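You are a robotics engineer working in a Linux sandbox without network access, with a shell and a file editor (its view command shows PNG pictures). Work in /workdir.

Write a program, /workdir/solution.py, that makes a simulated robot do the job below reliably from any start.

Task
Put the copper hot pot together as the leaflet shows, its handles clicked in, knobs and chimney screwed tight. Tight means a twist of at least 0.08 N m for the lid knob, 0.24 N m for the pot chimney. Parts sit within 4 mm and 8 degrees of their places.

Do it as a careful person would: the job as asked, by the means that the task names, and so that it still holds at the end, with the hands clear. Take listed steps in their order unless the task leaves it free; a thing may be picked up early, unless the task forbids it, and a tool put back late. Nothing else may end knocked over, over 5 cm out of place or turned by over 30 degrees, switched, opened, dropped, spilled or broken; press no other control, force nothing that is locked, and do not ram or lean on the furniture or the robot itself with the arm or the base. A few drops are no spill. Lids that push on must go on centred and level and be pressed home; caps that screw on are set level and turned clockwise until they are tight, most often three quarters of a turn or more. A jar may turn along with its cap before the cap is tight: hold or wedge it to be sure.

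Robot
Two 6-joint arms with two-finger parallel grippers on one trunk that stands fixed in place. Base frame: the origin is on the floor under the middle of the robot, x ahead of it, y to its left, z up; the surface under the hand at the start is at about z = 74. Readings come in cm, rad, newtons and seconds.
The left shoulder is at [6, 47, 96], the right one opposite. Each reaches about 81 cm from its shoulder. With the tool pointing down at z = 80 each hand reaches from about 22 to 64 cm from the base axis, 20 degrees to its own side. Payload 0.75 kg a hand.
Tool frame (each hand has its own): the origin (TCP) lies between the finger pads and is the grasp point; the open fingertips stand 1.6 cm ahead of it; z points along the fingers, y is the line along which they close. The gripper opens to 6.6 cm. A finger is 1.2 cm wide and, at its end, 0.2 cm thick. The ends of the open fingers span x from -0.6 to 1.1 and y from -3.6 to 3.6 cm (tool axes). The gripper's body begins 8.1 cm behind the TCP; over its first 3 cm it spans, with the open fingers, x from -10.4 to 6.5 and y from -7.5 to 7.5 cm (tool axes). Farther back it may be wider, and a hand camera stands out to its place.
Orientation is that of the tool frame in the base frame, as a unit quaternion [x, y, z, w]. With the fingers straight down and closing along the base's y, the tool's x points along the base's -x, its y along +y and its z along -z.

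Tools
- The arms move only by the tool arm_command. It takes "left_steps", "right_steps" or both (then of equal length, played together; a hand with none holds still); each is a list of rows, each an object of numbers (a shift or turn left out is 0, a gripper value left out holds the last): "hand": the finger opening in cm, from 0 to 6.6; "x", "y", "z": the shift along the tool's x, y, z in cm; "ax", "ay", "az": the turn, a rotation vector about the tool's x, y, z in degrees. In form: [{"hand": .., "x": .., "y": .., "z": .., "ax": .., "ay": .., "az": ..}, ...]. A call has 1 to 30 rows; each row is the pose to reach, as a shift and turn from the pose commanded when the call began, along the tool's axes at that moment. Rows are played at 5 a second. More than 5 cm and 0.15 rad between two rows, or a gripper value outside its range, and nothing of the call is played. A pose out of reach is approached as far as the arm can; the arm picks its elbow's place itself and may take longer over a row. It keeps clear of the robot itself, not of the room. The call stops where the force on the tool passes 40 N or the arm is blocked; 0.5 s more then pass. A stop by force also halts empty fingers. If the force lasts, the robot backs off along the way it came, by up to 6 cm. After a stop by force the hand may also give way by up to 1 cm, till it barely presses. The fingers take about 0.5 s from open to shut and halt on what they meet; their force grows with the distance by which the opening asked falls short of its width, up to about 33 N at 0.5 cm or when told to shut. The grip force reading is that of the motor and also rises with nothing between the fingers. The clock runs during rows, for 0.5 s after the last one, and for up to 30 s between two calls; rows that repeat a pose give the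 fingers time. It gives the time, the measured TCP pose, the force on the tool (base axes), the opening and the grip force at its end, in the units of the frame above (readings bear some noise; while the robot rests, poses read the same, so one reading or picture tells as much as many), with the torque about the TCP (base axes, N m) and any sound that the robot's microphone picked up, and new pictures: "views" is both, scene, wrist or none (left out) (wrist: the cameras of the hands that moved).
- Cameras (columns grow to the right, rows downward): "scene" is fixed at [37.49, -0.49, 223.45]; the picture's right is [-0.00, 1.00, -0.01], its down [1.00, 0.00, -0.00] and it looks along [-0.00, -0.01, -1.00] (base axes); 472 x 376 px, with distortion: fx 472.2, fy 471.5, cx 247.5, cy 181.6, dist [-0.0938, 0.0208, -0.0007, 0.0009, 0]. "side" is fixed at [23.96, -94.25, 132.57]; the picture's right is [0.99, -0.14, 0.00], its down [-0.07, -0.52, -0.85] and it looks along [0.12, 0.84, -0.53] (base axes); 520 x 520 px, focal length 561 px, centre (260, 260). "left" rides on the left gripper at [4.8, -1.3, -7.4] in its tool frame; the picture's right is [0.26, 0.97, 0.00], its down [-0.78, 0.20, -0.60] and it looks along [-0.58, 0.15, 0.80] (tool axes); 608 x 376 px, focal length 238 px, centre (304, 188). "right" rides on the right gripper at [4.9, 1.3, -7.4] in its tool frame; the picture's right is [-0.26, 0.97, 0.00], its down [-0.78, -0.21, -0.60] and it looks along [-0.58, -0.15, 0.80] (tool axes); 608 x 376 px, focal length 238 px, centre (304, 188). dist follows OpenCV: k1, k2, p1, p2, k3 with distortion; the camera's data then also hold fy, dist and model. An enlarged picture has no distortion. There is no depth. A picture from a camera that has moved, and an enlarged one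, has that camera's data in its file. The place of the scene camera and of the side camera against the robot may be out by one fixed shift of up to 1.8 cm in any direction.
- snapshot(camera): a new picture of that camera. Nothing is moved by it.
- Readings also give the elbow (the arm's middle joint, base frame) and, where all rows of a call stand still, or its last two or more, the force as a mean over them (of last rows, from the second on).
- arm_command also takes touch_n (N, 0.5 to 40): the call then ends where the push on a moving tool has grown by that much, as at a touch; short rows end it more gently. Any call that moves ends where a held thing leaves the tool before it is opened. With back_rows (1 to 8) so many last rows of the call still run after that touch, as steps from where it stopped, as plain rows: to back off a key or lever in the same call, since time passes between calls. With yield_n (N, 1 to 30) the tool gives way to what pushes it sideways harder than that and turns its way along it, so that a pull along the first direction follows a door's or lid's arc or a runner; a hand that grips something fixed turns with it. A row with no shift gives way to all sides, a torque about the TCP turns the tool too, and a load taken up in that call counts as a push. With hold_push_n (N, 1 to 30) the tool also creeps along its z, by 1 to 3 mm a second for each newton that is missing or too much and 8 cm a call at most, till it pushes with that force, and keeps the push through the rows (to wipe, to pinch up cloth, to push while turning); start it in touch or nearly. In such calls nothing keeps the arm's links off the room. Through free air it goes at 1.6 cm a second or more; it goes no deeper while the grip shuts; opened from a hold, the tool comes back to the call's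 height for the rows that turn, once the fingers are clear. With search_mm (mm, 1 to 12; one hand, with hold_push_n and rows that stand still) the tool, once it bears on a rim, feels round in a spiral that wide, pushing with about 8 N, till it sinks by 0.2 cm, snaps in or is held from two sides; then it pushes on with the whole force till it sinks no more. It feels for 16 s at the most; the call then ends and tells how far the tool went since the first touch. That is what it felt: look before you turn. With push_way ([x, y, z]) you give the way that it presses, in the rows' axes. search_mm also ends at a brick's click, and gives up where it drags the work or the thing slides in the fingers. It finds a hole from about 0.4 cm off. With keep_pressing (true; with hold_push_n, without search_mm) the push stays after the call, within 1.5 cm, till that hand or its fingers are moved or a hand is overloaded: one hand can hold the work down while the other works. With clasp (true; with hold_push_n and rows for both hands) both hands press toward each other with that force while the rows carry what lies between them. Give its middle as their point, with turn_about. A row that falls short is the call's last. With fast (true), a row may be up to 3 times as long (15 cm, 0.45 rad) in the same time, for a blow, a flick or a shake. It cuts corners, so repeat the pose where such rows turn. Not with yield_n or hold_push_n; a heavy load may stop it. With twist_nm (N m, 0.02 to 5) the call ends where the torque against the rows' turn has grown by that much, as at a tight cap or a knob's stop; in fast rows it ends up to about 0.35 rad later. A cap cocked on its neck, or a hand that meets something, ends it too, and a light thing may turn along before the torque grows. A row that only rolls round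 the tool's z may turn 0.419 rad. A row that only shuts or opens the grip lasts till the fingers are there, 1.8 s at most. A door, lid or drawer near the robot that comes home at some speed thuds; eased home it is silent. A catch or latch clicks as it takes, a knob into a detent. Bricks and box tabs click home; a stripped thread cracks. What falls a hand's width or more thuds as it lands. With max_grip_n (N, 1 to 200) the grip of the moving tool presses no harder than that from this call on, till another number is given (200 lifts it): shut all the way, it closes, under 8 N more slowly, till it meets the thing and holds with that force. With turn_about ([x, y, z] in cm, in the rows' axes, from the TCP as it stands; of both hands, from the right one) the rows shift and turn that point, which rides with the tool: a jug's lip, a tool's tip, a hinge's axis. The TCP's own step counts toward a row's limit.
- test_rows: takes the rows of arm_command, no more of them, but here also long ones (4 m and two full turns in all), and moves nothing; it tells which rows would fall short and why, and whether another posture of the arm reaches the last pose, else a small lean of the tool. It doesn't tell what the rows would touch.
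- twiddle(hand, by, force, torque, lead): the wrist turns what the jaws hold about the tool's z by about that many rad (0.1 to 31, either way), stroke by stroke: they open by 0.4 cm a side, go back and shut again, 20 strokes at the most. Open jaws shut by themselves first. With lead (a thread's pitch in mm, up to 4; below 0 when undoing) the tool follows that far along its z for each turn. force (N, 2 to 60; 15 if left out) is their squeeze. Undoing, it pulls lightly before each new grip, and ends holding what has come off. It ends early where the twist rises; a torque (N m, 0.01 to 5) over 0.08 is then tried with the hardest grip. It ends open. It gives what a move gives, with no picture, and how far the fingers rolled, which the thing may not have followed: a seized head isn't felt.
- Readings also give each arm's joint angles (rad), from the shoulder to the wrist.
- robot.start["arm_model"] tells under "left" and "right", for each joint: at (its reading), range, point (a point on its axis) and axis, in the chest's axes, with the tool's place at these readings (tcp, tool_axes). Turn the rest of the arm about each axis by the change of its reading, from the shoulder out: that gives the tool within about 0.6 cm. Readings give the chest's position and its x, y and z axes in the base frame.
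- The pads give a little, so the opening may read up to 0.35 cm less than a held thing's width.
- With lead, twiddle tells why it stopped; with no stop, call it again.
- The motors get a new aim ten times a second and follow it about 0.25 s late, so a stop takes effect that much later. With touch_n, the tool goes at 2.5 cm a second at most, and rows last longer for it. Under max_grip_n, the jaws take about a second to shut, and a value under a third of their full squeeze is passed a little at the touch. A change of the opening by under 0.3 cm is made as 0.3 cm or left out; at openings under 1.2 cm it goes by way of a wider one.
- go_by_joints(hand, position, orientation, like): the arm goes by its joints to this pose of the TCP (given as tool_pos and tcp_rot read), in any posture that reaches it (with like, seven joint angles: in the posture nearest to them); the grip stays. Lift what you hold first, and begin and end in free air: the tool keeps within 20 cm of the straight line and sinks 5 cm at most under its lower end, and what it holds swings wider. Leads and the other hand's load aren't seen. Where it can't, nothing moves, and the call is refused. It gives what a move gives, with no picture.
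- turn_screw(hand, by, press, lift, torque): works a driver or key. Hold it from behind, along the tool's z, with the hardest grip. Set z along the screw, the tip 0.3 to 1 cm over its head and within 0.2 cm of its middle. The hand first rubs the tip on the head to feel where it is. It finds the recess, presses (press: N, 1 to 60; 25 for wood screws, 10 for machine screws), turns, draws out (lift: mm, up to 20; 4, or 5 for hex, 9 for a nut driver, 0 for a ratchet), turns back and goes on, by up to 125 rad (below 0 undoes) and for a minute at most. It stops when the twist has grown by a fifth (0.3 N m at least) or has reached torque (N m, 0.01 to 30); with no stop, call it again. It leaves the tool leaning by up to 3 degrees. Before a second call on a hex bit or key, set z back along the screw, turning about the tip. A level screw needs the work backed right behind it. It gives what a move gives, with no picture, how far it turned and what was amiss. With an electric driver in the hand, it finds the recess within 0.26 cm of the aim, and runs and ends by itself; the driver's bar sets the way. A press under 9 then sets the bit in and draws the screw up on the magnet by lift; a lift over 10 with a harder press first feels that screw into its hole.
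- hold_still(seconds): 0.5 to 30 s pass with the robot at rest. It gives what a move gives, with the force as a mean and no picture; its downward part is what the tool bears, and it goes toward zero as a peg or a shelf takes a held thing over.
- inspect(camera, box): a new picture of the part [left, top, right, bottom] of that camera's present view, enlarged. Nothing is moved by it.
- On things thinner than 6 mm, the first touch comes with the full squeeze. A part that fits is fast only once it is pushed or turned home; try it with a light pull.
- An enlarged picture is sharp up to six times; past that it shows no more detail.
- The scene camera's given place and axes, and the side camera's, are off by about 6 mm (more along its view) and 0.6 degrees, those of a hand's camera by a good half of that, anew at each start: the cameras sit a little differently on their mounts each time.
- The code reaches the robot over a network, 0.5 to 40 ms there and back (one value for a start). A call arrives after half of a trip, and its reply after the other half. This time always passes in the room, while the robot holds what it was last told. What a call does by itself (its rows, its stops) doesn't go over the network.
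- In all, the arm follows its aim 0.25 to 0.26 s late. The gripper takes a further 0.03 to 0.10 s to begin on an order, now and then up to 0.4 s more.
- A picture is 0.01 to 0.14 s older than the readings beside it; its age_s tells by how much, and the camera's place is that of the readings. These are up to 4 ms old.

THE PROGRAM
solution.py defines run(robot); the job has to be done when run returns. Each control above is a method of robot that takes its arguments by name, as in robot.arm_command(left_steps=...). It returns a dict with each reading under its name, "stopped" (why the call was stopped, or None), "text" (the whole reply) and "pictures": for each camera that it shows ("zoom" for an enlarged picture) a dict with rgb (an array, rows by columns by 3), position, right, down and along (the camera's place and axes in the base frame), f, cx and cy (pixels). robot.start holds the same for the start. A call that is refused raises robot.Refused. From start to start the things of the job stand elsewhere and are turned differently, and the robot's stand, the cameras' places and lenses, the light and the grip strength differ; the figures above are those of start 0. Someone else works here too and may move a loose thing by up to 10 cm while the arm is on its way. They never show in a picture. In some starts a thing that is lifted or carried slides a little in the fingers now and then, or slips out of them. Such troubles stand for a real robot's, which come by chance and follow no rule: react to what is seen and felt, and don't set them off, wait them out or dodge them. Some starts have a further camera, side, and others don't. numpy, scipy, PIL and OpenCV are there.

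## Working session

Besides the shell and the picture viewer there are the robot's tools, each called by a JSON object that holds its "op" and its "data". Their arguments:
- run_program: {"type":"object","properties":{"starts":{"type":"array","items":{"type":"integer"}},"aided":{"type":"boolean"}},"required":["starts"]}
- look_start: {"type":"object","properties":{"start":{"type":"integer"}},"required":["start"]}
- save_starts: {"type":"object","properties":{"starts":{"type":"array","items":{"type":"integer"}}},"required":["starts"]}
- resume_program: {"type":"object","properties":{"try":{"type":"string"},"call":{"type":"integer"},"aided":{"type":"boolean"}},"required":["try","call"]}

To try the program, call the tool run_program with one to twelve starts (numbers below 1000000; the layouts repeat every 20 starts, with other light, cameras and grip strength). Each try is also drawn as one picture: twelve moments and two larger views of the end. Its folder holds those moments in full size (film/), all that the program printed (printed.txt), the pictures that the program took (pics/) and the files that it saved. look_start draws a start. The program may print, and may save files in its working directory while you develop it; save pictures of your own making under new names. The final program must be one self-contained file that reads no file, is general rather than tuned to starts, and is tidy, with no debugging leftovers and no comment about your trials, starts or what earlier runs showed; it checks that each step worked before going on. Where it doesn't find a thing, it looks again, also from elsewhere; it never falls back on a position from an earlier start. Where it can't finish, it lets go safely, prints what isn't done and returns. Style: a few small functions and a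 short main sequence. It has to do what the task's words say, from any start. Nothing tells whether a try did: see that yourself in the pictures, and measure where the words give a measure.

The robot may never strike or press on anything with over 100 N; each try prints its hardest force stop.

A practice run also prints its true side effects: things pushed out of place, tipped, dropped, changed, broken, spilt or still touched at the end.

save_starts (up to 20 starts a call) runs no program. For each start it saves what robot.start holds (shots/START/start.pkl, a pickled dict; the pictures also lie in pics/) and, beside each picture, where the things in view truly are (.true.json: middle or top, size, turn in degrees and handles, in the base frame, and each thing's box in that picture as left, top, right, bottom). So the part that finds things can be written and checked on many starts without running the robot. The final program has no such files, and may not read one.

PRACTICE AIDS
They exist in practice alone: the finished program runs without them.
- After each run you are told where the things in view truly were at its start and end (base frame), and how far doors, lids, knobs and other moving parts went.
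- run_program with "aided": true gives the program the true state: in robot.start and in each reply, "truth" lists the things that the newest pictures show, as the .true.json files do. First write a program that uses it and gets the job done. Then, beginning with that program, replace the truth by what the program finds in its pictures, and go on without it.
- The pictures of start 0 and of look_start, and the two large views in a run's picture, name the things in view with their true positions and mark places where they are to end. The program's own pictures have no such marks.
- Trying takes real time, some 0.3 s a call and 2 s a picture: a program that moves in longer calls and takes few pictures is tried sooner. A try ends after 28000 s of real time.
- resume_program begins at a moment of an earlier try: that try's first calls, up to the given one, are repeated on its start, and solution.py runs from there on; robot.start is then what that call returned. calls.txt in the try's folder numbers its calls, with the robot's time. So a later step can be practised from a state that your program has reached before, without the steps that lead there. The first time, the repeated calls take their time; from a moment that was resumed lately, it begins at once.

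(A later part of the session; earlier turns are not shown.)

```bash
cd /workdir; python3 -c "
import numpy, scipy, cv2, PIL
print(numpy.__version__, scipy.__version__, cv2.__version__, PIL.__version__)
"
python3 - <<'E'
import json,glob,pickle
for s in range(20):
    d=pickle.load(open(f'shots/{s}/start.pkl','rb'))
    print('==',s,list(d['pictures']),d['left_tool_pos'],d['right_tool_pos'],d['chest position'], d['pictures']['scene']['position'])
    seen={}
    for f in glob.glob(f'shots/{s}/pics/*.true.json'):
        for t in json.load(open(f))['things']:
            seen[(t['name'],tuple(t['centre']))]=t
    for k in sorted(seen): 
        t=seen[k]; print('  ',t['name'],t['centre'],t['size'],t['yaw'],t['tilt'],t['foot_top_z'], {a:b for a,b in t.items() if a not in('name','centre','size','yaw','tilt','foot_top_z','box')})
E
```

```text
2.3.5 1.16.1 4.12.0 12.3.0
== 0 ['scene', 'right', 'left', 'side'] [27.1, 10.41, 107.32] [32.59, -13.78, 101.06] [0.0, 0.03, 95.99] [ 37.49  -0.49 223.45]
   ash pan [27.5, 16.5, 76.0] [4.4, 16.0, 3.2] -180.0 0 [74.4, 77.6] {}
   broth divider [31.1, -52.0, 76.9] [5.5, 0.3, 5.1] -93.0 0 [74.4, 79.5] {}
   broth divider [35.1, -52.2, 76.9] [5.5, 0.3, 5.1] -93.0 0 [74.4, 79.5] {}
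   broth divider [39.1, -52.4, 76.9] [5.5, 0.3, 5.1] -93.0 0 [74.4, 79.5] {}
   broth divider [43.1, -52.6, 76.9] [5.5, 0.3, 5.1] -93.0 0 [74.4, 79.5] {}
   charcoal stick [33.8, -40.0, 78.1] [3.6, 4.1, 7.5] -93.0 0 [74.4, 81.9] {}
   copper hot pot [44.5, -8.0, 81.2] [24.6, 20.8, 14.5] -90.0 0 [74.0, 88.5] {}
   damper cap [52.1, -42.9, 76.1] [5.6, 5.6, 3.4] -93.0 0 [74.4, 77.8] {}
   draught pipe [55.6, -33.1, 76.9] [5.1, 5.1, 5.0] -93.0 0 [74.4, 79.4] {}
   fire grate [34.2, -31.0, 78.5] [4.9, 5.2, 8.2] -93.0 0 [74.4, 82.6] {}
   half lid [37.5, 17.5, 75.9] [19.9, 9.8, 3.1] -90.0 0 [74.4, 77.5] {}
   half lid [50.3, 17.5, 75.9] [19.9, 9.8, 3.1] -90.0 0 [74.4, 77.5] {}
   lid knob [27.0, 34.5, 75.7] [2.8, 2.8, 2.6] -90.0 0 [74.4, 77.0] {}
   lid knob [33.0, 34.5, 75.7] [2.8, 2.8, 2.6] -90.0 0 [74.4, 77.0] {}
   loop handle [42.0, 34.5, 77.3] [0.8, 5.3, 5.7] -90.0 0 [74.4, 80.1] {}
   loop handle [51.0, 34.5, 77.3] [0.8, 5.3, 5.7] -90.0 0 [74.4, 80.1] {}
== 1 ['scene', 'right', 'left', 'side'] [34.14, 9.51, 100.92] [32.34, -14.37, 105.72] [0.03, -0.0, 96.0] [ 10.26   0.35 219.21]
   ash pan [32.9, 17.7, 76.0] [4.4, 16.0, 3.2] 178.0 0 [74.4, 77.6] {}
   broth divider [32.5, -48.3, 76.9] [5.5, 0.3, 5.1] -105.0 0 [74.4, 79.5] {}
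   broth divider [36.4, -49.3, 76.9] [5.5, 0.3, 5.1] -105.0 0 [74.4, 79.5] {}
   broth divider [40.3, -50.4, 76.9] [5.5, 0.3, 5.1] -105.0 0 [74.4, 79.5] {}
   broth divider [44.1, -51.4, 76.9] [5.5, 0.3, 5.1] -105.0 0 [74.4, 79.5] {}
   charcoal stick [37.6, -37.1, 78.1] [3.6, 4.1, 7.5] -105.0 0 [74.4, 81.9] {}
   copper hot pot [49.5, -8.0, 81.2] [24.6, 20.8, 14.5] -90.0 0 [74.0, 88.5] {}
   damper cap [54.9, -43.8, 76.1] [5.6, 5.6, 3.4] -105.0 0 [74.4, 77.8] {}
   draught pipe [60.4, -34.9, 76.9] [5.1, 5.1, 5.0] -105.0 0 [74.4, 79.4] {}
   fire grate [39.9, -28.4, 78.5] [4.9, 5.2, 8.2] -105.0 0 [74.4, 82.6] {}
   half lid [42.9, 18.2, 75.9] [19.9, 9.8, 3.1] -92.0 0 [74.4, 77.5] {}
   half lid [55.7, 17.7, 75.9] [19.9, 9.8, 3.1] -92.0 0 [74.4, 77.5] {}
   lid knob [33.2, 35.7, 75.7] [2.8, 2.8, 2.6] -92.0 0 [74.4, 77.0] {}
   lid knob [39.2, 35.4, 75.7] [2.8, 2.8, 2.6] -92.0 0 [74.4, 77.0] {}
   loop handle [48.2, 35.0, 77.3] [0.8, 5.3, 5.7] -92.0 0 [74.4, 80.1] {}
   loop handle [57.2, 34.6, 77.3] [0.8, 5.3, 5.7] -92.0 0 [74.4, 80.1] {}
== 2 ['scene', 'right', 'left', 'side'] [27.78, 8.34, 108.06] [29.37, -19.8, 111.63] [-0.01, -0.01, 96.0] [ 62.21 -11.01 183.7 ]
   ash pan [27.5, 11.5, 76.0] [4.4, 16.0, 3.2] 180.0 0 [74.4, 77.6] {}
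   broth divider [32.7, -54.3, 76.9] [5.5, 0.3, 5.1] -87.0 0 [74.4, 79.5] {}
   broth divider [36.7, -54.1, 76.9] [5.5, 0.3, 5.1] -87.0 0 [74.4, 79.5] {}
   broth divider [40.7, -54.0, 76.9] [5.5, 0.3, 5.1] -87.0 0 [74.4, 79.5] {}
   broth divider [44.7, -53.8, 76.9] [5.5, 0.3, 5.1] -87.0 0 [74.4, 79.5] {}
   charcoal stick [34.1, -42.1, 78.1] [3.6, 4.1, 7.5] -87.0 0 [74.4, 81.9] {}
   copper hot pot [44.5, -13.0, 81.2] [24.6, 20.8, 14.5] -90.0 0 [74.0, 88.5] {}
   damper cap [52.7, -43.3, 76.1] [5.6, 5.6, 3.4] -87.0 0 [74.4, 77.8] {}
   draught pipe [55.3, -33.2, 76.9] [5.1, 5.1, 5.0] -87.0 0 [74.4, 79.4] {}
   fire grate [33.7, -33.1, 78.5] [4.9, 5.2, 8.2] -87.0 0 [74.4, 82.6] {}
   half lid [37.5, 12.5, 75.9] [19.9, 9.8, 3.1] -90.0 0 [74.4, 77.5] {}
   half lid [50.3, 12.5, 75.9] [19.9, 9.8, 3.1] -90.0 0 [74.4, 77.5] {}
   lid knob [27.0, 29.5, 75.7] [2.8, 2.8, 2.6] -90.0 0 [74.4, 77.0] {}
   lid knob [33.0, 29.5, 75.7] [2.8, 2.8, 2.6] -90.0 0 [74.4, 77.0] {}
   loop handle [42.0, 29.5, 77.3] [0.8, 5.3, 5.7] -90.0 0 [74.4, 80.1] {}
   loop handle [51.0, 29.5, 77.3] [0.8, 5.3, 5.7] -90.0 0 [74.4, 80.1] {}
== 3 ['scene', 'right', 'left', 'side'] [32.4, 14.36, 104.83] [28.08, -7.37, 108.71] [-0.01, 0.01, 96.0] [ 71.   -14.86 182.86]
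   ash pan [32.5, 21.5, 76.0] [4.4, 16.0, 3.2] -180.0 0 [74.4, 77.6] {}
   broth divider [32.3, -45.6, 76.9] [5.5, 0.3, 5.1] -100.0 0 [74.4, 79.5] {}
   broth divider [36.2, -46.2, 76.9] [5.5, 0.3, 5.1] -100.0 0 [74.4, 79.5] {}
   broth divider [40.1, -46.9, 76.9] [5.5, 0.3, 5.1] -100.0 0 [74.4, 79.5] {}
   broth divider [44.1, -47.6, 76.9] [5.5, 0.3, 5.1] -100.0 0 [74.4, 79.5] {}
   charcoal stick [36.2, -33.9, 78.1] [3.6, 4.1, 7.5] -100.0 0 [74.4, 81.9] {}
   copper hot pot [49.5, -3.0, 81.2] [24.6, 20.8, 14.5] -90.0 0 [74.0, 88.5] {}
   damper cap [54.2, -39.0, 76.1] [5.6, 5.6, 3.4] -100.0 0 [74.4, 77.8] {}
   draught pipe [58.8, -29.6, 76.9] [5.1, 5.1, 5.0] -100.0 0 [74.4, 79.4] {}
   fire grate [37.7, -25.1, 78.5] [4.9, 5.2, 8.2] -100.0 0 [74.4, 82.6] {}
   half lid [42.4, 22.5, 75.9] [19.9, 9.8, 3.1] -90.0 0 [74.4, 77.5] {}
   half lid [55.2, 22.5, 75.9] [19.9, 9.8, 3.1] -90.0 0 [74.4, 77.5] {}
   lid knob [32.0, 39.5, 75.7] [2.8, 2.8, 2.6] -90.0 0 [74.4, 77.0] {}
   lid knob [38.0, 39.5, 75.7] [2.8, 2.8, 2.6] -90.0 0 [74.4, 77.0] {}
   loop handle [47.0, 39.5, 77.3] [0.8, 5.3, 5.7] -90.0 0 [74.4, 80.1] {}
   loop handle [56.0, 39.5, 77.3] [0.8, 5.3, 5.7] -90.0 0 [74.4, 80.1] {}
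== 4 ['scene', 'right', 'left', 'side'] [31.88, 15.49, 103.07] [32.05, -15.17, 104.56] [0.01, 0.0, 96.01] [ 54.19 -10.76 188.07]
   ash pan [27.1, 22.7, 76.0] [4.4, 16.0, 3.2] -13.0 0 [74.4, 77.6] {}
   broth divider [30.9, -47.2, 76.9] [5.5, 0.3, 5.1] -94.0 0 [74.4, 79.5] {}
   broth divider [34.8, -47.5, 76.9] [5.5, 0.3, 5.1] -94.0 0 [74.4, 79.5] {}
   broth divider [38.8, -47.8, 76.9] [5.5, 0.3, 5.1] -94.0 0 [74.4, 79.5] {}
   broth divider [42.8, -48.0, 76.9] [5.5, 0.3, 5.1] -94.0 0 [74.4, 79.5] {}
   charcoal stick [33.7, -35.3, 78.1] [3.6, 4.1, 7.5] -94.0 0 [74.4, 81.9] {}
   copper hot pot [44.5, -3.0, 81.2] [24.6, 20.8, 14.5] -90.0 0 [74.0, 88.5] {}
   damper cap [52.0, -38.5, 76.1] [5.6, 5.6, 3.4] -94.0 0 [74.4, 77.8] {}
   draught pipe [55.6, -28.7, 76.9] [5.1, 5.1, 5.0] -94.0 0 [74.4, 79.4] {}
   fire grate [34.3, -26.3, 78.5] [4.9, 5.2, 8.2] -94.0 0 [74.4, 82.6] {}
   half lid [37.1, 23.5, 75.9] [19.9, 9.8, 3.1] -92.0 0 [74.4, 77.5] {}
   half lid [49.9, 23.0, 75.9] [19.9, 9.8, 3.1] -92.0 0 [74.4, 77.5] {}
   lid knob [27.4, 41.0, 75.7] [2.8, 2.8, 2.6] -92.0 0 [74.4, 77.0] {}
   lid knob [33.4, 40.7, 75.7] [2.8, 2.8, 2.6] -92.0 0 [74.4, 77.0] {}
   loop handle [42.4, 40.3, 77.3] [0.8, 5.3, 5.7] -92.0 0 [74.4, 80.1] {}
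   loop handle [51.4, 40.0, 77.3] [0.8, 5.3, 5.7] -92.0 0 [74.4, 80.1] {}
== 5 ['scene', 'right', 'left', 'side'] [30.16, 18.65, 110.41] [34.17, -9.1, 100.8] [-0.01, 0.01, 96.01] [ 66.9    9.21 182.61]
   ash pan [27.5, 26.5, 76.0] [4.4, 16.0, 3.2] 180.0 0 [74.4, 77.6] {}
   broth divider [30.6, -42.2, 76.9] [5.5, 0.3, 5.1] -82.0 0 [74.4, 79.5] {}
   broth divider [34.6, -41.7, 76.9] [5.5, 0.3, 5.1] -82.0 0 [74.4, 79.5] {}
   broth divider [38.5, -41.1, 76.9] [5.5, 0.3, 5.1] -82.0 0 [74.4, 79.5] {}
   broth divider [42.5, -40.6, 76.9] [5.5, 0.3, 5.1] -82.0 0 [74.4, 79.5] {}
   charcoal stick [31.0, -29.9, 78.1] [3.6, 4.1, 7.5] -82.0 0 [74.4, 81.9] {}
   copper hot pot [46.4, 1.9, 81.2] [24.6, 20.8, 14.5] -90.0 0 [74.0, 88.5] {}
   damper cap [49.6, -29.5, 76.1] [5.6, 5.6, 3.4] -82.0 0 [74.4, 77.8] {}
   draught pipe [51.2, -19.2, 76.9] [5.1, 5.1, 5.0] -82.0 0 [74.4, 79.4] {}
   fire grate [29.8, -21.0, 78.5] [4.9, 5.2, 8.2] -82.0 0 [74.4, 82.6] {}
   half lid [37.5, 27.5, 75.9] [19.9, 9.8, 3.1] -90.0 0 [74.4, 77.5] {}
   half lid [50.3, 27.5, 75.9] [19.9, 9.8, 3.1] -90.0 0 [74.4, 77.5] {}
   lid knob [27.0, 44.5, 75.7] [2.8, 2.8, 2.6] -90.0 0 [74.4, 77.0] {}
   lid knob [33.0, 44.5, 75.7] [2.8, 2.8, 2.6] -90.0 0 [74.4, 77.0] {}
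   loop handle [42.0, 44.5, 77.3] [0.8, 5.3, 5.7] -90.0 0 [74.4, 80.1] {}
   loop handle [51.0, 44.5, 77.3] [0.8, 5.3, 5.7] -90.0 0 [74.4, 80.1] {}
== 6 ['scene', 'right', 'left', 'side'] [30.45, 18.23, 111.89] [27.86, -8.19, 108.76] [-0.0, -0.02, 95.99] [ 62.18 -17.99 182.52]
   ash pan [29.5, 22.4, 76.0] [4.4, 16.0, 3.2] 179.0 0 [74.4, 77.6] {}
   broth divider [31.0, -44.2, 76.9] [5.5, 0.3, 5.1] -92.0 0 [74.4, 79.5] {}
   broth divider [35.0, -44.3, 76.9] [5.5, 0.3, 5.1] -92.0 0 [74.4, 79.5] {}
   broth divider [39.0, -44.4, 76.9] [5.5, 0.3, 5.1] -92.0 0 [74.4, 79.5] {}
   broth divider [43.0, -44.5, 76.9] [5.5, 0.3, 5.1] -92.0 0 [74.4, 79.5] {}
   charcoal stick [33.3, -32.1, 78.1] [3.6, 4.1, 7.5] -92.0 0 [74.4, 81.9] {}
   copper hot pot [44.5, -3.0, 81.2] [24.6, 20.8, 14.5] -90.0 0 [74.0, 88.5] {}
   damper cap [51.8, -34.6, 76.1] [5.6, 5.6, 3.4] -92.0 0 [74.4, 77.8] {}
   draught pipe [55.1, -24.7, 76.9] [5.1, 5.1, 5.0] -92.0 0 [74.4, 79.4] {}
   fire grate [33.6, -23.1, 78.5] [4.9, 5.2, 8.2] -92.0 0 [74.4, 82.6] {}
   half lid [39.5, 23.2, 75.9] [19.9, 9.8, 3.1] -91.0 0 [74.4, 77.5] {}
   half lid [52.3, 23.0, 75.9] [19.9, 9.8, 3.1] -91.0 0 [74.4, 77.5] {}
   lid knob [29.4, 40.4, 75.7] [2.8, 2.8, 2.6] -91.0 0 [74.4, 77.0] {}
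   lid knob [35.4, 40.3, 75.7] [2.8, 2.8, 2.6] -91.0 0 [74.4, 77.0] {}
   loop handle [44.4, 40.1, 77.3] [0.8, 5.3, 5.7] -91.0 0 [74.4, 80.1] {}
   loop handle [53.4, 39.9, 77.3] [0.8, 5.3, 5.7] -91.0 0 [74.4, 80.1] {}
== 7 ['scene', 'right', 'left', 'side'] [29.16, 20.21, 113.18] [28.6, -4.75, 104.21] [-0.0, -0.0, 96.01] [ 55.2   -0.52 222.22]
   ash pan [32.5, 26.5, 76.0] [4.4, 16.0, 3.2] 180.0 0 [74.4, 77.6] {}
   broth divider [35.5, -40.5, 76.9] [5.5, 0.3, 5.1] -92.0 0 [74.4, 79.5] {}
   broth divider [39.5, -40.7, 76.9] [5.5, 0.3, 5.1] -92.0 0 [74.4, 79.5] {}
   broth divider [43.5, -40.8, 76.9] [5.5, 0.3, 5.1] -92.0 0 [74.4, 79.5] {}
   broth divider [47.5, -40.9, 76.9] [5.5, 0.3, 5.1] -92.0 0 [74.4, 79.5] {}
   charcoal stick [37.9, -28.5, 78.1] [3.6, 4.1, 7.5] -92.0 0 [74.4, 81.9] {}
   copper hot pot [45.7, 0.0, 81.2] [24.6, 20.8, 14.5] -180.0 0 [74.0, 88.5] {}
   damper cap [56.3, -31.0, 76.1] [5.6, 5.6, 3.4] -92.0 0 [74.4, 77.8] {}
   draught pipe [59.7, -21.1, 76.9] [5.1, 5.1, 5.0] -92.0 0 [74.4, 79.4] {}
   fire grate [38.2, -19.5, 78.5] [4.9, 5.2, 8.2] -92.0 0 [74.4, 82.6] {}
   half lid [42.5, 27.5, 75.9] [19.9, 9.8, 3.1] -90.0 0 [74.4, 77.5] {}
   half lid [55.3, 27.5, 75.9] [19.9, 9.8, 3.1] -90.0 0 [74.4, 77.5] {}
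   lid knob [32.0, 44.5, 75.7] [2.8, 2.8, 2.6] -90.0 0 [74.4, 77.0] {}
   lid knob [38.0, 44.5, 75.7] [2.8, 2.8, 2.6] -90.0 0 [74.4, 77.0] {}
   loop handle [47.0, 44.5, 77.3] [0.8, 5.3, 5.7] -90.0 0 [74.4, 80.1] {}
   loop handle [56.0, 44.5, 77.3] [0.8, 5.3, 5.7] -90.0 0 [74.4, 80.1] {}
== 8 ['scene', 'right', 'left', 'side'] [29.32, 19.98, 114.1] [33.84, -10.43, 100.94] [0.01, 0.01, 96.0] [ 64.49  24.18 181.79]
   ash pan [32.7, 26.7, 76.0] [4.4, 16.0, 3.2] 179.0 0 [74.4, 77.6] {}
   broth divider [33.2, -42.1, 76.9] [5.5, 0.3, 5.1] -88.0 0 [74.4, 79.5] {}
   broth divider [37.2, -42.0, 76.9] [5.5, 0.3, 5.1] -88.0 0 [74.4, 79.5] {}
   broth divider [41.2, -41.9, 76.9] [5.5, 0.3, 5.1] -88.0 0 [74.4, 79.5] {}
   broth divider [45.2, -41.7, 76.9] [5.5, 0.3, 5.1] -88.0 0 [74.4, 79.5] {}
   charcoal stick [34.8, -30.0, 78.1] [3.6, 4.1, 7.5] -88.0 0 [74.4, 81.9] {}
   copper hot pot [40.1, 2.1, 81.2] [24.6, 20.8, 14.5] -5.0 0 [74.0, 88.5] {}
   damper cap [53.4, -31.4, 76.1] [5.6, 5.6, 3.4] -88.0 0 [74.4, 77.8] {}
   draught pipe [56.0, -21.3, 76.9] [5.1, 5.1, 5.0] -88.0 0 [74.4, 79.4] {}
   fire grate [34.5, -21.0, 78.5] [4.9, 5.2, 8.2] -88.0 0 [74.4, 82.6] {}
   half lid [42.7, 27.6, 75.9] [19.9, 9.8, 3.1] -91.0 0 [74.4, 77.5] {}
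   half lid [55.5, 27.4, 75.9] [19.9, 9.8, 3.1] -91.0 0 [74.4, 77.5] {}
   lid knob [32.5, 44.7, 75.7] [2.8, 2.8, 2.6] -91.0 0 [74.4, 77.0] {}
   lid knob [38.5, 44.6, 75.7] [2.8, 2.8, 2.6] -91.0 0 [74.4, 77.0] {}
   loop handle [47.5, 44.5, 77.3] [0.8, 5.3, 5.7] -91.0 0 [74.4, 80.1] {}
   loop handle [56.5, 44.4, 77.3] [0.8, 5.3, 5.7] -91.0 0 [74.4, 80.1] {}
== 9 ['scene', 'right', 'left', 'side'] [28.17, 21.51, 113.3] [28.21, -6.68, 105.9] [-0.01, -0.01, 95.99] [ 54.8    8.26 220.64]
   ash pan [27.5, 26.5, 76.0] [4.4, 16.0, 3.2] 180.0 0 [74.4, 77.6] {}
   broth divider [26.6, -38.7, 76.9] [5.5, 0.3, 5.1] -98.0 0 [74.4, 79.5] {}
   broth divider [30.5, -39.3, 76.9] [5.5, 0.3, 5.1] -98.0 0 [74.4, 79.5] {}
   broth divider [34.5, -39.8, 76.9] [5.5, 0.3, 5.1] -98.0 0 [74.4, 79.5] {}
   broth divider [38.5, -40.4, 76.9] [5.5, 0.3, 5.1] -98.0 0 [74.4, 79.5] {}
   charcoal stick [30.3, -27.0, 78.1] [3.6, 4.1, 7.5] -98.0 0 [74.4, 81.9] {}
   copper hot pot [44.5, 2.0, 81.2] [24.6, 20.8, 14.5] -90.0 0 [74.0, 88.5] {}
   damper cap [48.3, -31.6, 76.1] [5.6, 5.6, 3.4] -98.0 0 [74.4, 77.8] {}
   draught pipe [52.7, -22.1, 76.9] [5.1, 5.1, 5.0] -98.0 0 [74.4, 79.4] {}
   fire grate [31.6, -18.1, 78.5] [4.9, 5.2, 8.2] -98.0 0 [74.4, 82.6] {}
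   half lid [37.5, 27.5, 75.9] [19.9, 9.8, 3.1] -90.0 0 [74.4, 77.5] {}
   half lid [50.3, 27.5, 75.9] [19.9, 9.8, 3.1] -90.0 0 [74.4, 77.5] {}
   lid knob [27.0, 44.5, 75.7] [2.8, 2.8, 2.6] -90.0 0 [74.4, 77.0] {}
   lid knob [33.0, 44.5, 75.7] [2.8, 2.8, 2.6] -90.0 0 [74.4, 77.0] {}
   loop handle [42.0, 44.5, 77.3] [0.8, 5.3, 5.7] -90.0 0 [74.4, 80.1] {}
   loop handle [51.0, 44.5, 77.3] [0.8, 5.3, 5.7] -90.0 0 [74.4, 80.1] {}
== 10 ['scene', 'right', 'left', 'side'] [29.52, 19.59, 110.49] [28.19, -6.87, 105.06] [0.01, -0.01, 95.99] [ 55.65  50.01 213.28]
   ash pan [32.5, 26.5, 76.0] [4.4, 16.0, 3.2] -180.0 0 [74.4, 77.6] {}
   broth divider [35.8, -43.0, 76.9] [5.5, 0.3, 5.1] -90.0 0 [74.4, 79.5] {}
   broth divider [39.8, -42.9, 76.9] [5.5, 0.3, 5.1] -90.0 0 [74.4, 79.5] {}
   broth divider [43.8, -42.9, 76.9] [5.5, 0.3, 5.1] -90.0 0 [74.4, 79.5] {}
   broth divider [47.8, -42.9, 76.9] [5.5, 0.3, 5.1] -90.0 0 [74.4, 79.5] {}
   charcoal stick [37.7, -30.8, 78.1] [3.6, 4.1, 7.5] -90.0 0 [74.4, 81.9] {}
   copper hot pot [52.7, 2.3, 81.2] [24.6, 20.8, 14.5] -172.0 0 [74.0, 88.5] {}
   damper cap [56.2, -32.7, 76.1] [5.6, 5.6, 3.4] -90.0 0 [74.4, 77.8] {}
   draught pipe [59.1, -22.7, 76.9] [5.1, 5.1, 5.0] -90.0 0 [74.4, 79.4] {}
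   fire grate [37.6, -21.8, 78.5] [4.9, 5.2, 8.2] -90.0 0 [74.4, 82.6] {}
   half lid [42.4, 27.5, 75.9] [19.9, 9.8, 3.1] -90.0 0 [74.4, 77.5] {}
   half lid [55.2, 27.5, 75.9] [19.9, 9.8, 3.1] -90.0 0 [74.4, 77.5] {}
   lid knob [32.0, 44.5, 75.7] [2.8, 2.8, 2.6] -90.0 0 [74.4, 77.0] {}
   lid knob [38.0, 44.5, 75.7] [2.8, 2.8, 2.6] -90.0 0 [74.4, 77.0] {}
   loop handle [47.0, 44.5, 77.3] [0.8, 5.3, 5.7] -90.0 0 [74.4, 80.1] {}
   loop handle [56.0, 44.5, 77.3] [0.8, 5.3, 5.7] -90.0 0 [74.4, 80.1] {}
== 11 ['scene', 'right', 'left', 'side'] [33.28, 12.22, 105.01] [33.17, -12.49, 103.71] [-0.0, 0.0, 96.01] [ 70.42   9.07 182.11]
   ash pan [32.3, 16.8, 76.0] [4.4, 16.0, 3.2] -177.0 0 [74.4, 77.6] {}
   broth divider [34.4, -48.5, 76.9] [5.5, 0.3, 5.1] -100.0 0 [74.4, 79.5] {}
   broth divider [38.4, -49.2, 76.9] [5.5, 0.3, 5.1] -100.0 0 [74.4, 79.5] {}
   broth divider [42.3, -49.8, 76.9] [5.5, 0.3, 5.1] -100.0 0 [74.4, 79.5] {}
   broth divider [46.3, -50.5, 76.9] [5.5, 0.3, 5.1] -100.0 0 [74.4, 79.5] {}
   charcoal stick [38.4, -36.9, 78.1] [3.6, 4.1, 7.5] -100.0 0 [74.4, 81.9] {}
   copper hot pot [49.5, -8.0, 81.2] [24.6, 20.8, 14.5] -90.0 0 [74.0, 88.5] {}
   damper cap [56.3, -42.0, 76.1] [5.6, 5.6, 3.4] -100.0 0 [74.4, 77.8] {}
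   draught pipe [61.0, -32.6, 76.9] [5.1, 5.1, 5.0] -100.0 0 [74.4, 79.4] {}
   fire grate [39.9, -28.0, 78.5] [4.9, 5.2, 8.2] -100.0 0 [74.4, 82.6] {}
   half lid [42.2, 18.3, 75.9] [19.9, 9.8, 3.1] -87.0 0 [74.4, 77.5] {}
   half lid [54.9, 19.0, 75.9] [19.9, 9.8, 3.1] -87.0 0 [74.4, 77.5] {}
   lid knob [30.8, 34.7, 75.7] [2.8, 2.8, 2.6] -87.0 0 [74.4, 77.0] {}
   lid knob [36.8, 35.0, 75.7] [2.8, 2.8, 2.6] -87.0 0 [74.4, 77.0] {}
   loop handle [45.8, 35.5, 77.3] [0.8, 5.3, 5.7] -87.0 0 [74.4, 80.1] {}
   loop handle [54.8, 36.0, 77.3] [0.8, 5.3, 5.7] -87.0 0 [74.4, 80.1] {}
== 12 ['scene', 'right', 'left', 'side'] [31.39, 16.55, 109.68] [33.66, -10.86, 100.91] [0.01, -0.02, 96.0] [ 56.72  -8.86 185.4 ]
   ash pan [27.5, 21.5, 76.0] [4.4, 16.0, 3.2] 180.0 0 [74.4, 77.6] {}
   broth divider [27.5, -43.3, 76.9] [5.5, 0.3, 5.1] -102.0 0 [74.4, 79.5] {}
   broth divider [31.4, -44.1, 76.9] [5.5, 0.3, 5.1] -102.0 0 [74.4, 79.5] {}
   broth divider [35.4, -44.9, 76.9] [5.5, 0.3, 5.1] -102.0 0 [74.4, 79.5] {}
   broth divider [39.3, -45.7, 76.9] [5.5, 0.3, 5.1] -102.0 0 [74.4, 79.5] {}
   charcoal stick [32.0, -31.8, 78.1] [3.6, 4.1, 7.5] -102.0 0 [74.4, 81.9] {}
   copper hot pot [44.5, -3.0, 81.2] [24.6, 20.8, 14.5] -90.0 0 [74.0, 88.5] {}
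   damper cap [49.7, -37.5, 76.1] [5.6, 5.6, 3.4] -102.0 0 [74.4, 77.8] {}
   draught pipe [54.6, -28.3, 76.9] [5.1, 5.1, 5.0] -102.0 0 [74.4, 79.4] {}
   fire grate [33.8, -23.0, 78.5] [4.9, 5.2, 8.2] -102.0 0 [74.4, 82.6] {}
   half lid [37.5, 22.5, 75.9] [19.9, 9.8, 3.1] -90.0 0 [74.4, 77.5] {}
   half lid [50.3, 22.5, 75.9] [19.9, 9.8, 3.1] -90.0 0 [74.4, 77.5] {}
   lid knob [27.0, 39.5, 75.7] [2.8, 2.8, 2.6] -90.0 0 [74.4, 77.0] {}
   lid knob [33.0, 39.5, 75.7] [2.8, 2.8, 2.6] -90.0 0 [74.4, 77.0] {}
   loop handle [42.0, 39.5, 77.3] [0.8, 5.3, 5.7] -90.0 0 [74.4, 80.1] {}
   loop handle [51.0, 39.5, 77.3] [0.8, 5.3, 5.7] -90.0 0 [74.4, 80.1] {}
== 13 ['scene', 'right', 'left', 'side'] [36.72, 20.0, 103.89] [28.03, -7.52, 107.28] [-0.01, -0.0, 96.0] [ 60.01   0.41 184.29]
   ash pan [28.3, 26.7, 76.0] [4.4, 16.0, 3.2] 179.0 0 [74.4, 77.6] {}
   broth divider [28.0, -40.5, 76.9] [5.5, 0.3, 5.1] -90.0 0 [74.4, 79.5] {}
   broth divider [32.0, -40.5, 76.9] [5.5, 0.3, 5.1] -90.0 0 [74.4, 79.5] {}
   broth divider [36.0, -40.5, 76.9] [5.5, 0.3, 5.1] -90.0 0 [74.4, 79.5] {}
   broth divider [40.0, -40.5, 76.9] [5.5, 0.3, 5.1] -90.0 0 [74.4, 79.5] {}
   charcoal stick [29.9, -28.4, 78.1] [3.6, 4.1, 7.5] -90.0 0 [74.4, 81.9] {}
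   copper hot pot [47.6, 2.0, 81.2] [24.6, 20.8, 14.5] 3.0 0 [74.0, 88.5] {}
   damper cap [48.4, -30.4, 76.1] [5.6, 5.6, 3.4] -90.0 0 [74.4, 77.8] {}
   draught pipe [51.4, -20.4, 76.9] [5.1, 5.1, 5.0] -90.0 0 [74.4, 79.4] {}
   fire grate [29.9, -19.4, 78.5] [4.9, 5.2, 8.2] -90.0 0 [74.4, 82.6] {}
   half lid [38.3, 27.5, 75.9] [19.9, 9.8, 3.1] -91.0 0 [74.4, 77.5] {}
   half lid [51.1, 27.3, 75.9] [19.9, 9.8, 3.1] -91.0 0 [74.4, 77.5] {}
   lid knob [28.2, 44.7, 75.7] [2.8, 2.8, 2.6] -91.0 0 [74.4, 77.0] {}
   lid knob [34.2, 44.6, 75.7] [2.8, 2.8, 2.6] -91.0 0 [74.4, 77.0] {}
   loop handle [43.2, 44.4, 77.3] [0.8, 5.3, 5.7] -91.0 0 [74.4, 80.1] {}
   loop handle [52.2, 44.3, 77.3] [0.8, 5.3, 5.7] -91.0 0 [74.4, 80.1] {}
== 14 ['scene', 'right', 'left', 'side'] [41.11, 28.22, 103.84] [33.58, -11.3, 100.96] [-0.01, 0.0, 96.0] [ 21.72 -18.24 183.48]
   ash pan [32.5, 26.5, 76.0] [4.4, 16.0, 3.2] 180.0 0 [74.4, 77.6] {}
   broth divider [38.3, -40.5, 76.9] [5.5, 0.3, 5.1] -85.0 0 [74.4, 79.5] {}
   broth divider [42.3, -40.1, 76.9] [5.5, 0.3, 5.1] -85.0 0 [74.4, 79.5] {}
   broth divider [46.3, -39.8, 76.9] [5.5, 0.3, 5.1] -85.0 0 [74.4, 79.5] {}
   broth divider [50.3, -39.5, 76.9] [5.5, 0.3, 5.1] -85.0 0 [74.4, 79.5] {}
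   charcoal stick [39.3, -28.2, 78.1] [3.6, 4.1, 7.5] -85.0 0 [74.4, 81.9] {}
   copper hot pot [46.2, 2.0, 81.2] [24.6, 20.8, 14.5] -174.0 0 [74.0, 88.5] {}
   damper cap [57.9, -28.7, 76.1] [5.6, 5.6, 3.4] -85.0 0 [74.4, 77.8] {}
   draught pipe [60.0, -18.5, 76.9] [5.1, 5.1, 5.0] -85.0 0 [74.4, 79.4] {}
   fire grate [38.5, -19.3, 78.5] [4.9, 5.2, 8.2] -85.0 0 [74.4, 82.6] {}
   half lid [42.5, 27.5, 75.9] [19.9, 9.8, 3.1] -90.0 0 [74.4, 77.5] {}
   half lid [55.3, 27.5, 75.9] [19.9, 9.8, 3.1] -90.0 0 [74.4, 77.5] {}
   lid knob [32.0, 44.5, 75.7] [2.8, 2.8, 2.6] -90.0 0 [74.4, 77.0] {}
   lid knob [38.0, 44.5, 75.7] [2.8, 2.8, 2.6] -90.0 0 [74.4, 77.0] {}
   loop handle [47.0, 44.5, 77.3] [0.8, 5.3, 5.7] -90.0 0 [74.4, 80.1] {}
   loop handle [56.0, 44.5, 77.3] [0.8, 5.3, 5.7] -90.0 0 [74.4, 80.1] {}
== 15 ['scene', 'right', 'left', 'side'] [34.09, 24.3, 106.21] [27.94, -7.79, 108.28] [-0.0, -0.01, 96.01] [ 25.02 -24.52 182.99]
   ash pan [32.5, 26.5, 76.0] [4.4, 16.0, 3.2] 180.0 0 [74.4, 77.6] {}
   broth divider [37.7, -41.2, 76.9] [5.5, 0.3, 5.1] -88.0 0 [74.4, 79.5] {}
   broth divider [41.7, -41.1, 76.9] [5.5, 0.3, 5.1] -88.0 0 [74.4, 79.5] {}
   broth divider [45.7, -41.0, 76.9] [5.5, 0.3, 5.1] -88.0 0 [74.4, 79.5] {}
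   broth divider [49.7, -40.9, 76.9] [5.5, 0.3, 5.1] -88.0 0 [74.4, 79.5] {}
   charcoal stick [39.3, -29.0, 78.1] [3.6, 4.1, 7.5] -88.0 0 [74.4, 81.9] {}
   copper hot pot [49.5, 2.0, 81.2] [24.6, 20.8, 14.5] -90.0 0 [74.0, 88.5] {}
   damper cap [57.9, -30.5, 76.1] [5.6, 5.6, 3.4] -88.0 0 [74.4, 77.8] {}
   draught pipe [60.6, -20.4, 76.9] [5.1, 5.1, 5.0] -88.0 0 [74.4, 79.4] {}
   fire grate [39.0, -20.0, 78.5] [4.9, 5.2, 8.2] -88.0 0 [74.4, 82.6] {}
   half lid [42.5, 27.5, 75.9] [19.9, 9.8, 3.1] -90.0 0 [74.4, 77.5] {}
   half lid [55.3, 27.5, 75.9] [19.9, 9.8, 3.1] -90.0 0 [74.4, 77.5] {}
   lid knob [32.0, 44.5, 75.7] [2.8, 2.8, 2.6] -90.0 0 [74.4, 77.0] {}
   lid knob [38.0, 44.5, 75.7] [2.8, 2.8, 2.6] -90.0 0 [74.4, 77.0] {}
   loop handle [47.0, 44.5, 77.3] [0.8, 5.3, 5.7] -90.0 0 [74.4, 80.1] {}
   loop handle [56.0, 44.5, 77.3] [0.8, 5.3, 5.7] -90.0 0 [74.4, 80.1] {}
== 16 ['scene', 'right', 'left', 'side'] [39.36, 20.87, 100.97] [34.28, -8.7, 100.92] [-0.01, 0.01, 96.01] [ 10.98 -30.61 214.76]
   ash pan [36.5, 20.4, 76.0] [4.4, 16.0, 3.2] 5.0 0 [74.4, 77.6] {}
   broth divider [37.6, -44.4, 76.9] [5.5, 0.3, 5.1] -87.0 0 [74.4, 79.5] {}
   broth divider [41.6, -44.2, 76.9] [5.5, 0.3, 5.1] -87.0 0 [74.4, 79.5] {}
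   broth divider [45.6, -44.0, 76.9] [5.5, 0.3, 5.1] -87.0 0 [74.4, 79.5] {}
   broth divider [49.6, -43.8, 76.9] [5.5, 0.3, 5.1] -87.0 0 [74.4, 79.5] {}
   charcoal stick [39.0, -32.2, 78.1] [3.6, 4.1, 7.5] -87.0 0 [74.4, 81.9] {}
   copper hot pot [54.5, -3.0, 81.2] [24.6, 20.8, 14.5] -90.0 0 [74.0, 88.5] {}
   damper cap [57.6, -33.3, 76.1] [5.6, 5.6, 3.4] -87.0 0 [74.4, 77.8] {}
   draught pipe [60.1, -23.2, 76.9] [5.1, 5.1, 5.0] -87.0 0 [74.4, 79.4] {}
   fire grate [38.6, -23.2, 78.5] [4.9, 5.2, 8.2] -87.0 0 [74.4, 82.6] {}
   half lid [45.8, 23.4, 75.9] [19.9, 9.8, 3.1] -89.0 0 [74.4, 77.5] {}
   half lid [58.6, 23.5, 75.9] [19.9, 9.8, 3.1] -89.0 0 [74.4, 77.5] {}
   lid knob [35.1, 40.2, 75.7] [2.8, 2.8, 2.6] -89.0 0 [74.4, 77.0] {}
   lid knob [41.1, 40.3, 75.7] [2.8, 2.8, 2.6] -89.0 0 [74.4, 77.0] {}
   loop handle [50.2, 40.4, 77.3] [0.8, 5.3, 5.7] -89.0 0 [74.4, 80.1] {}
   loop handle [59.2, 40.5, 77.3] [0.8, 5.3, 5.7] -89.0 0 [74.4, 80.1] {}
== 17 ['scene', 'right', 'left', 'side'] [32.27, 14.6, 106.37] [27.66, -8.74, 108.59] [0.02, -0.0, 95.98] [ 22.95 -19.66 185.7 ]
   ash pan [32.0, 22.8, 76.0] [4.4, 16.0, 3.2] 179.0 0 [74.4, 77.6] {}
   broth divider [32.9, -46.6, 76.9] [5.5, 0.3, 5.1] -92.0 0 [74.4, 79.5] {}
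   broth divider [36.9, -46.7, 76.9] [5.5, 0.3, 5.1] -92.0 0 [74.4, 79.5] {}
   broth divider [40.9, -46.8, 76.9] [5.5, 0.3, 5.1] -92.0 0 [74.4, 79.5] {}
   broth divider [44.9, -47.0, 76.9] [5.5, 0.3, 5.1] -92.0 0 [74.4, 79.5] {}
   charcoal stick [35.3, -34.5, 78.1] [3.6, 4.1, 7.5] -92.0 0 [74.4, 81.9] {}
   copper hot pot [49.5, -3.0, 81.2] [24.6, 20.8, 14.5] -90.0 0 [74.0, 88.5] {}
   damper cap [53.7, -37.1, 76.1] [5.6, 5.6, 3.4] -92.0 0 [74.4, 77.8] {}
   draught pipe [57.0, -27.2, 76.9] [5.1, 5.1, 5.0] -92.0 0 [74.4, 79.4] {}
   fire grate [35.5, -25.5, 78.5] [4.9, 5.2, 8.2] -92.0 0 [74.4, 82.6] {}
   half lid [42.0, 23.6, 75.9] [19.9, 9.8, 3.1] -91.0 0 [74.4, 77.5] {}
   half lid [54.8, 23.3, 75.9] [19.9, 9.8, 3.1] -91.0 0 [74.4, 77.5] {}
   lid knob [31.8, 40.8, 75.7] [2.8, 2.8, 2.6] -91.0 0 [74.4, 77.0] {}
   lid knob [37.8, 40.6, 75.7] [2.8, 2.8, 2.6] -91.0 0 [74.4, 77.0] {}
   loop handle [46.9, 40.5, 77.3] [0.8, 5.3, 5.7] -91.0 0 [74.4, 80.1] {}
   loop handle [55.9, 40.3, 77.3] [0.8, 5.3, 5.7] -91.0 0 [74.4, 80.1] {}
== 18 ['scene', 'right', 'left', 'side'] [33.74, 24.9, 110.63] [34.47, -8.16, 104.19] [0.01, -0.0, 95.99] [  4.69 -33.13 213.31]
   ash pan [31.4, 27.1, 76.0] [4.4, 16.0, 3.2] -179.0 0 [74.4, 77.6] {}
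   broth divider [32.3, -38.1, 76.9] [5.5, 0.3, 5.1] -106.0 0 [74.4, 79.5] {}
   broth divider [36.2, -39.2, 76.9] [5.5, 0.3, 5.1] -106.0 0 [74.4, 79.5] {}
   broth divider [40.0, -40.3, 76.9] [5.5, 0.3, 5.1] -106.0 0 [74.4, 79.5] {}
   broth divider [43.9, -41.4, 76.9] [5.5, 0.3, 5.1] -106.0 0 [74.4, 79.5] {}
   charcoal stick [37.6, -27.0, 78.1] [3.6, 4.1, 7.5] -106.0 0 [74.4, 81.9] {}
   copper hot pot [49.5, 2.0, 81.2] [24.6, 20.8, 14.5] -90.0 0 [74.0, 88.5] {}
   damper cap [54.8, -34.1, 76.1] [5.6, 5.6, 3.4] -106.0 0 [74.4, 77.8] {}
   draught pipe [60.5, -25.3, 76.9] [5.1, 5.1, 5.0] -106.0 0 [74.4, 79.4] {}
   fire grate [40.2, -18.4, 78.5] [4.9, 5.2, 8.2] -106.0 0 [74.4, 82.6] {}
   half lid [41.4, 28.3, 75.9] [19.9, 9.8, 3.1] -89.0 0 [74.4, 77.5] {}
   half lid [54.2, 28.4, 75.9] [19.9, 9.8, 3.1] -89.0 0 [74.4, 77.5] {}
   lid knob [30.7, 45.1, 75.7] [2.8, 2.8, 2.6] -89.0 0 [74.4, 77.0] {}
   lid knob [36.7, 45.2, 75.7] [2.8, 2.8, 2.6] -89.0 0 [74.4, 77.0] {}
   loop handle [45.8, 45.3, 77.3] [0.8, 5.3, 5.7] -89.0 0 [74.4, 80.1] {}
   loop handle [54.8, 45.4, 77.3] [0.8, 5.3, 5.7] -89.0 0 [74.4, 80.1] {}
== 19 ['scene', 'right', 'left', 'side'] [35.0, 22.91, 103.5] [34.84, -6.18, 100.87] [0.03, -0.0, 95.99] [ 69.5    6.32 186.89]
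   ash pan [31.5, 26.0, 76.0] [4.4, 16.0, 3.2] -178.0 0 [74.4, 77.6] {}
   broth divider [31.2, -41.2, 76.9] [5.5, 0.3, 5.1] -91.0 0 [74.4, 79.5] {}
   broth divider [35.2, -41.2, 76.9] [5.5, 0.3, 5.1] -91.0 0 [74.4, 79.5] {}
   broth divider [39.2, -41.3, 76.9] [5.5, 0.3, 5.1] -91.0 0 [74.4, 79.5] {}
   broth divider [43.2, -41.4, 76.9] [5.5, 0.3, 5.1] -91.0 0 [74.4, 79.5] {}
   charcoal stick [33.4, -29.1, 78.1] [3.6, 4.1, 7.5] -91.0 0 [74.4, 81.9] {}
   copper hot pot [44.4, 1.4, 81.2] [24.6, 20.8, 14.5] -3.0 0 [74.0, 88.5] {}
   damper cap [51.9, -31.4, 76.1] [5.6, 5.6, 3.4] -91.0 0 [74.4, 77.8] {}
   draught pipe [55.0, -21.4, 76.9] [5.1, 5.1, 5.0] -91.0 0 [74.4, 79.4] {}
   fire grate [33.5, -20.1, 78.5] [4.9, 5.2, 8.2] -91.0 0 [74.4, 82.6] {}
   half lid [41.4, 27.3, 75.9] [19.9, 9.8, 3.1] -88.0 0 [74.4, 77.5] {}
   half lid [54.2, 27.7, 75.9] [19.9, 9.8, 3.1] -88.0 0 [74.4, 77.5] {}
   lid knob [30.4, 43.9, 75.7] [2.8, 2.8, 2.6] -88.0 0 [74.4, 77.0] {}
   lid knob [36.4, 44.1, 75.7] [2.8, 2.8, 2.6] -88.0 0 [74.4, 77.0] {}
   loop handle [45.4, 44.4, 77.3] [0.8, 5.3, 5.7] -88.0 0 [74.4, 80.1] {}
   loop handle [54.4, 44.8, 77.3] [0.8, 5.3, 5.7] -88.0 0 [74.4, 80.1] {}
```

```bash
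cd /workdir; python3 - <<'E'
from PIL import Image
W=Image.new('RGB',(472*4,376*5))
for s in range(20):
    W.paste(Image.open(f'shots/{s}/pics/000_scene.png'),((s%4)*472,(s//4)*376))
W.save('pics/all_scene.png')
E
```

```text
(no output)
```

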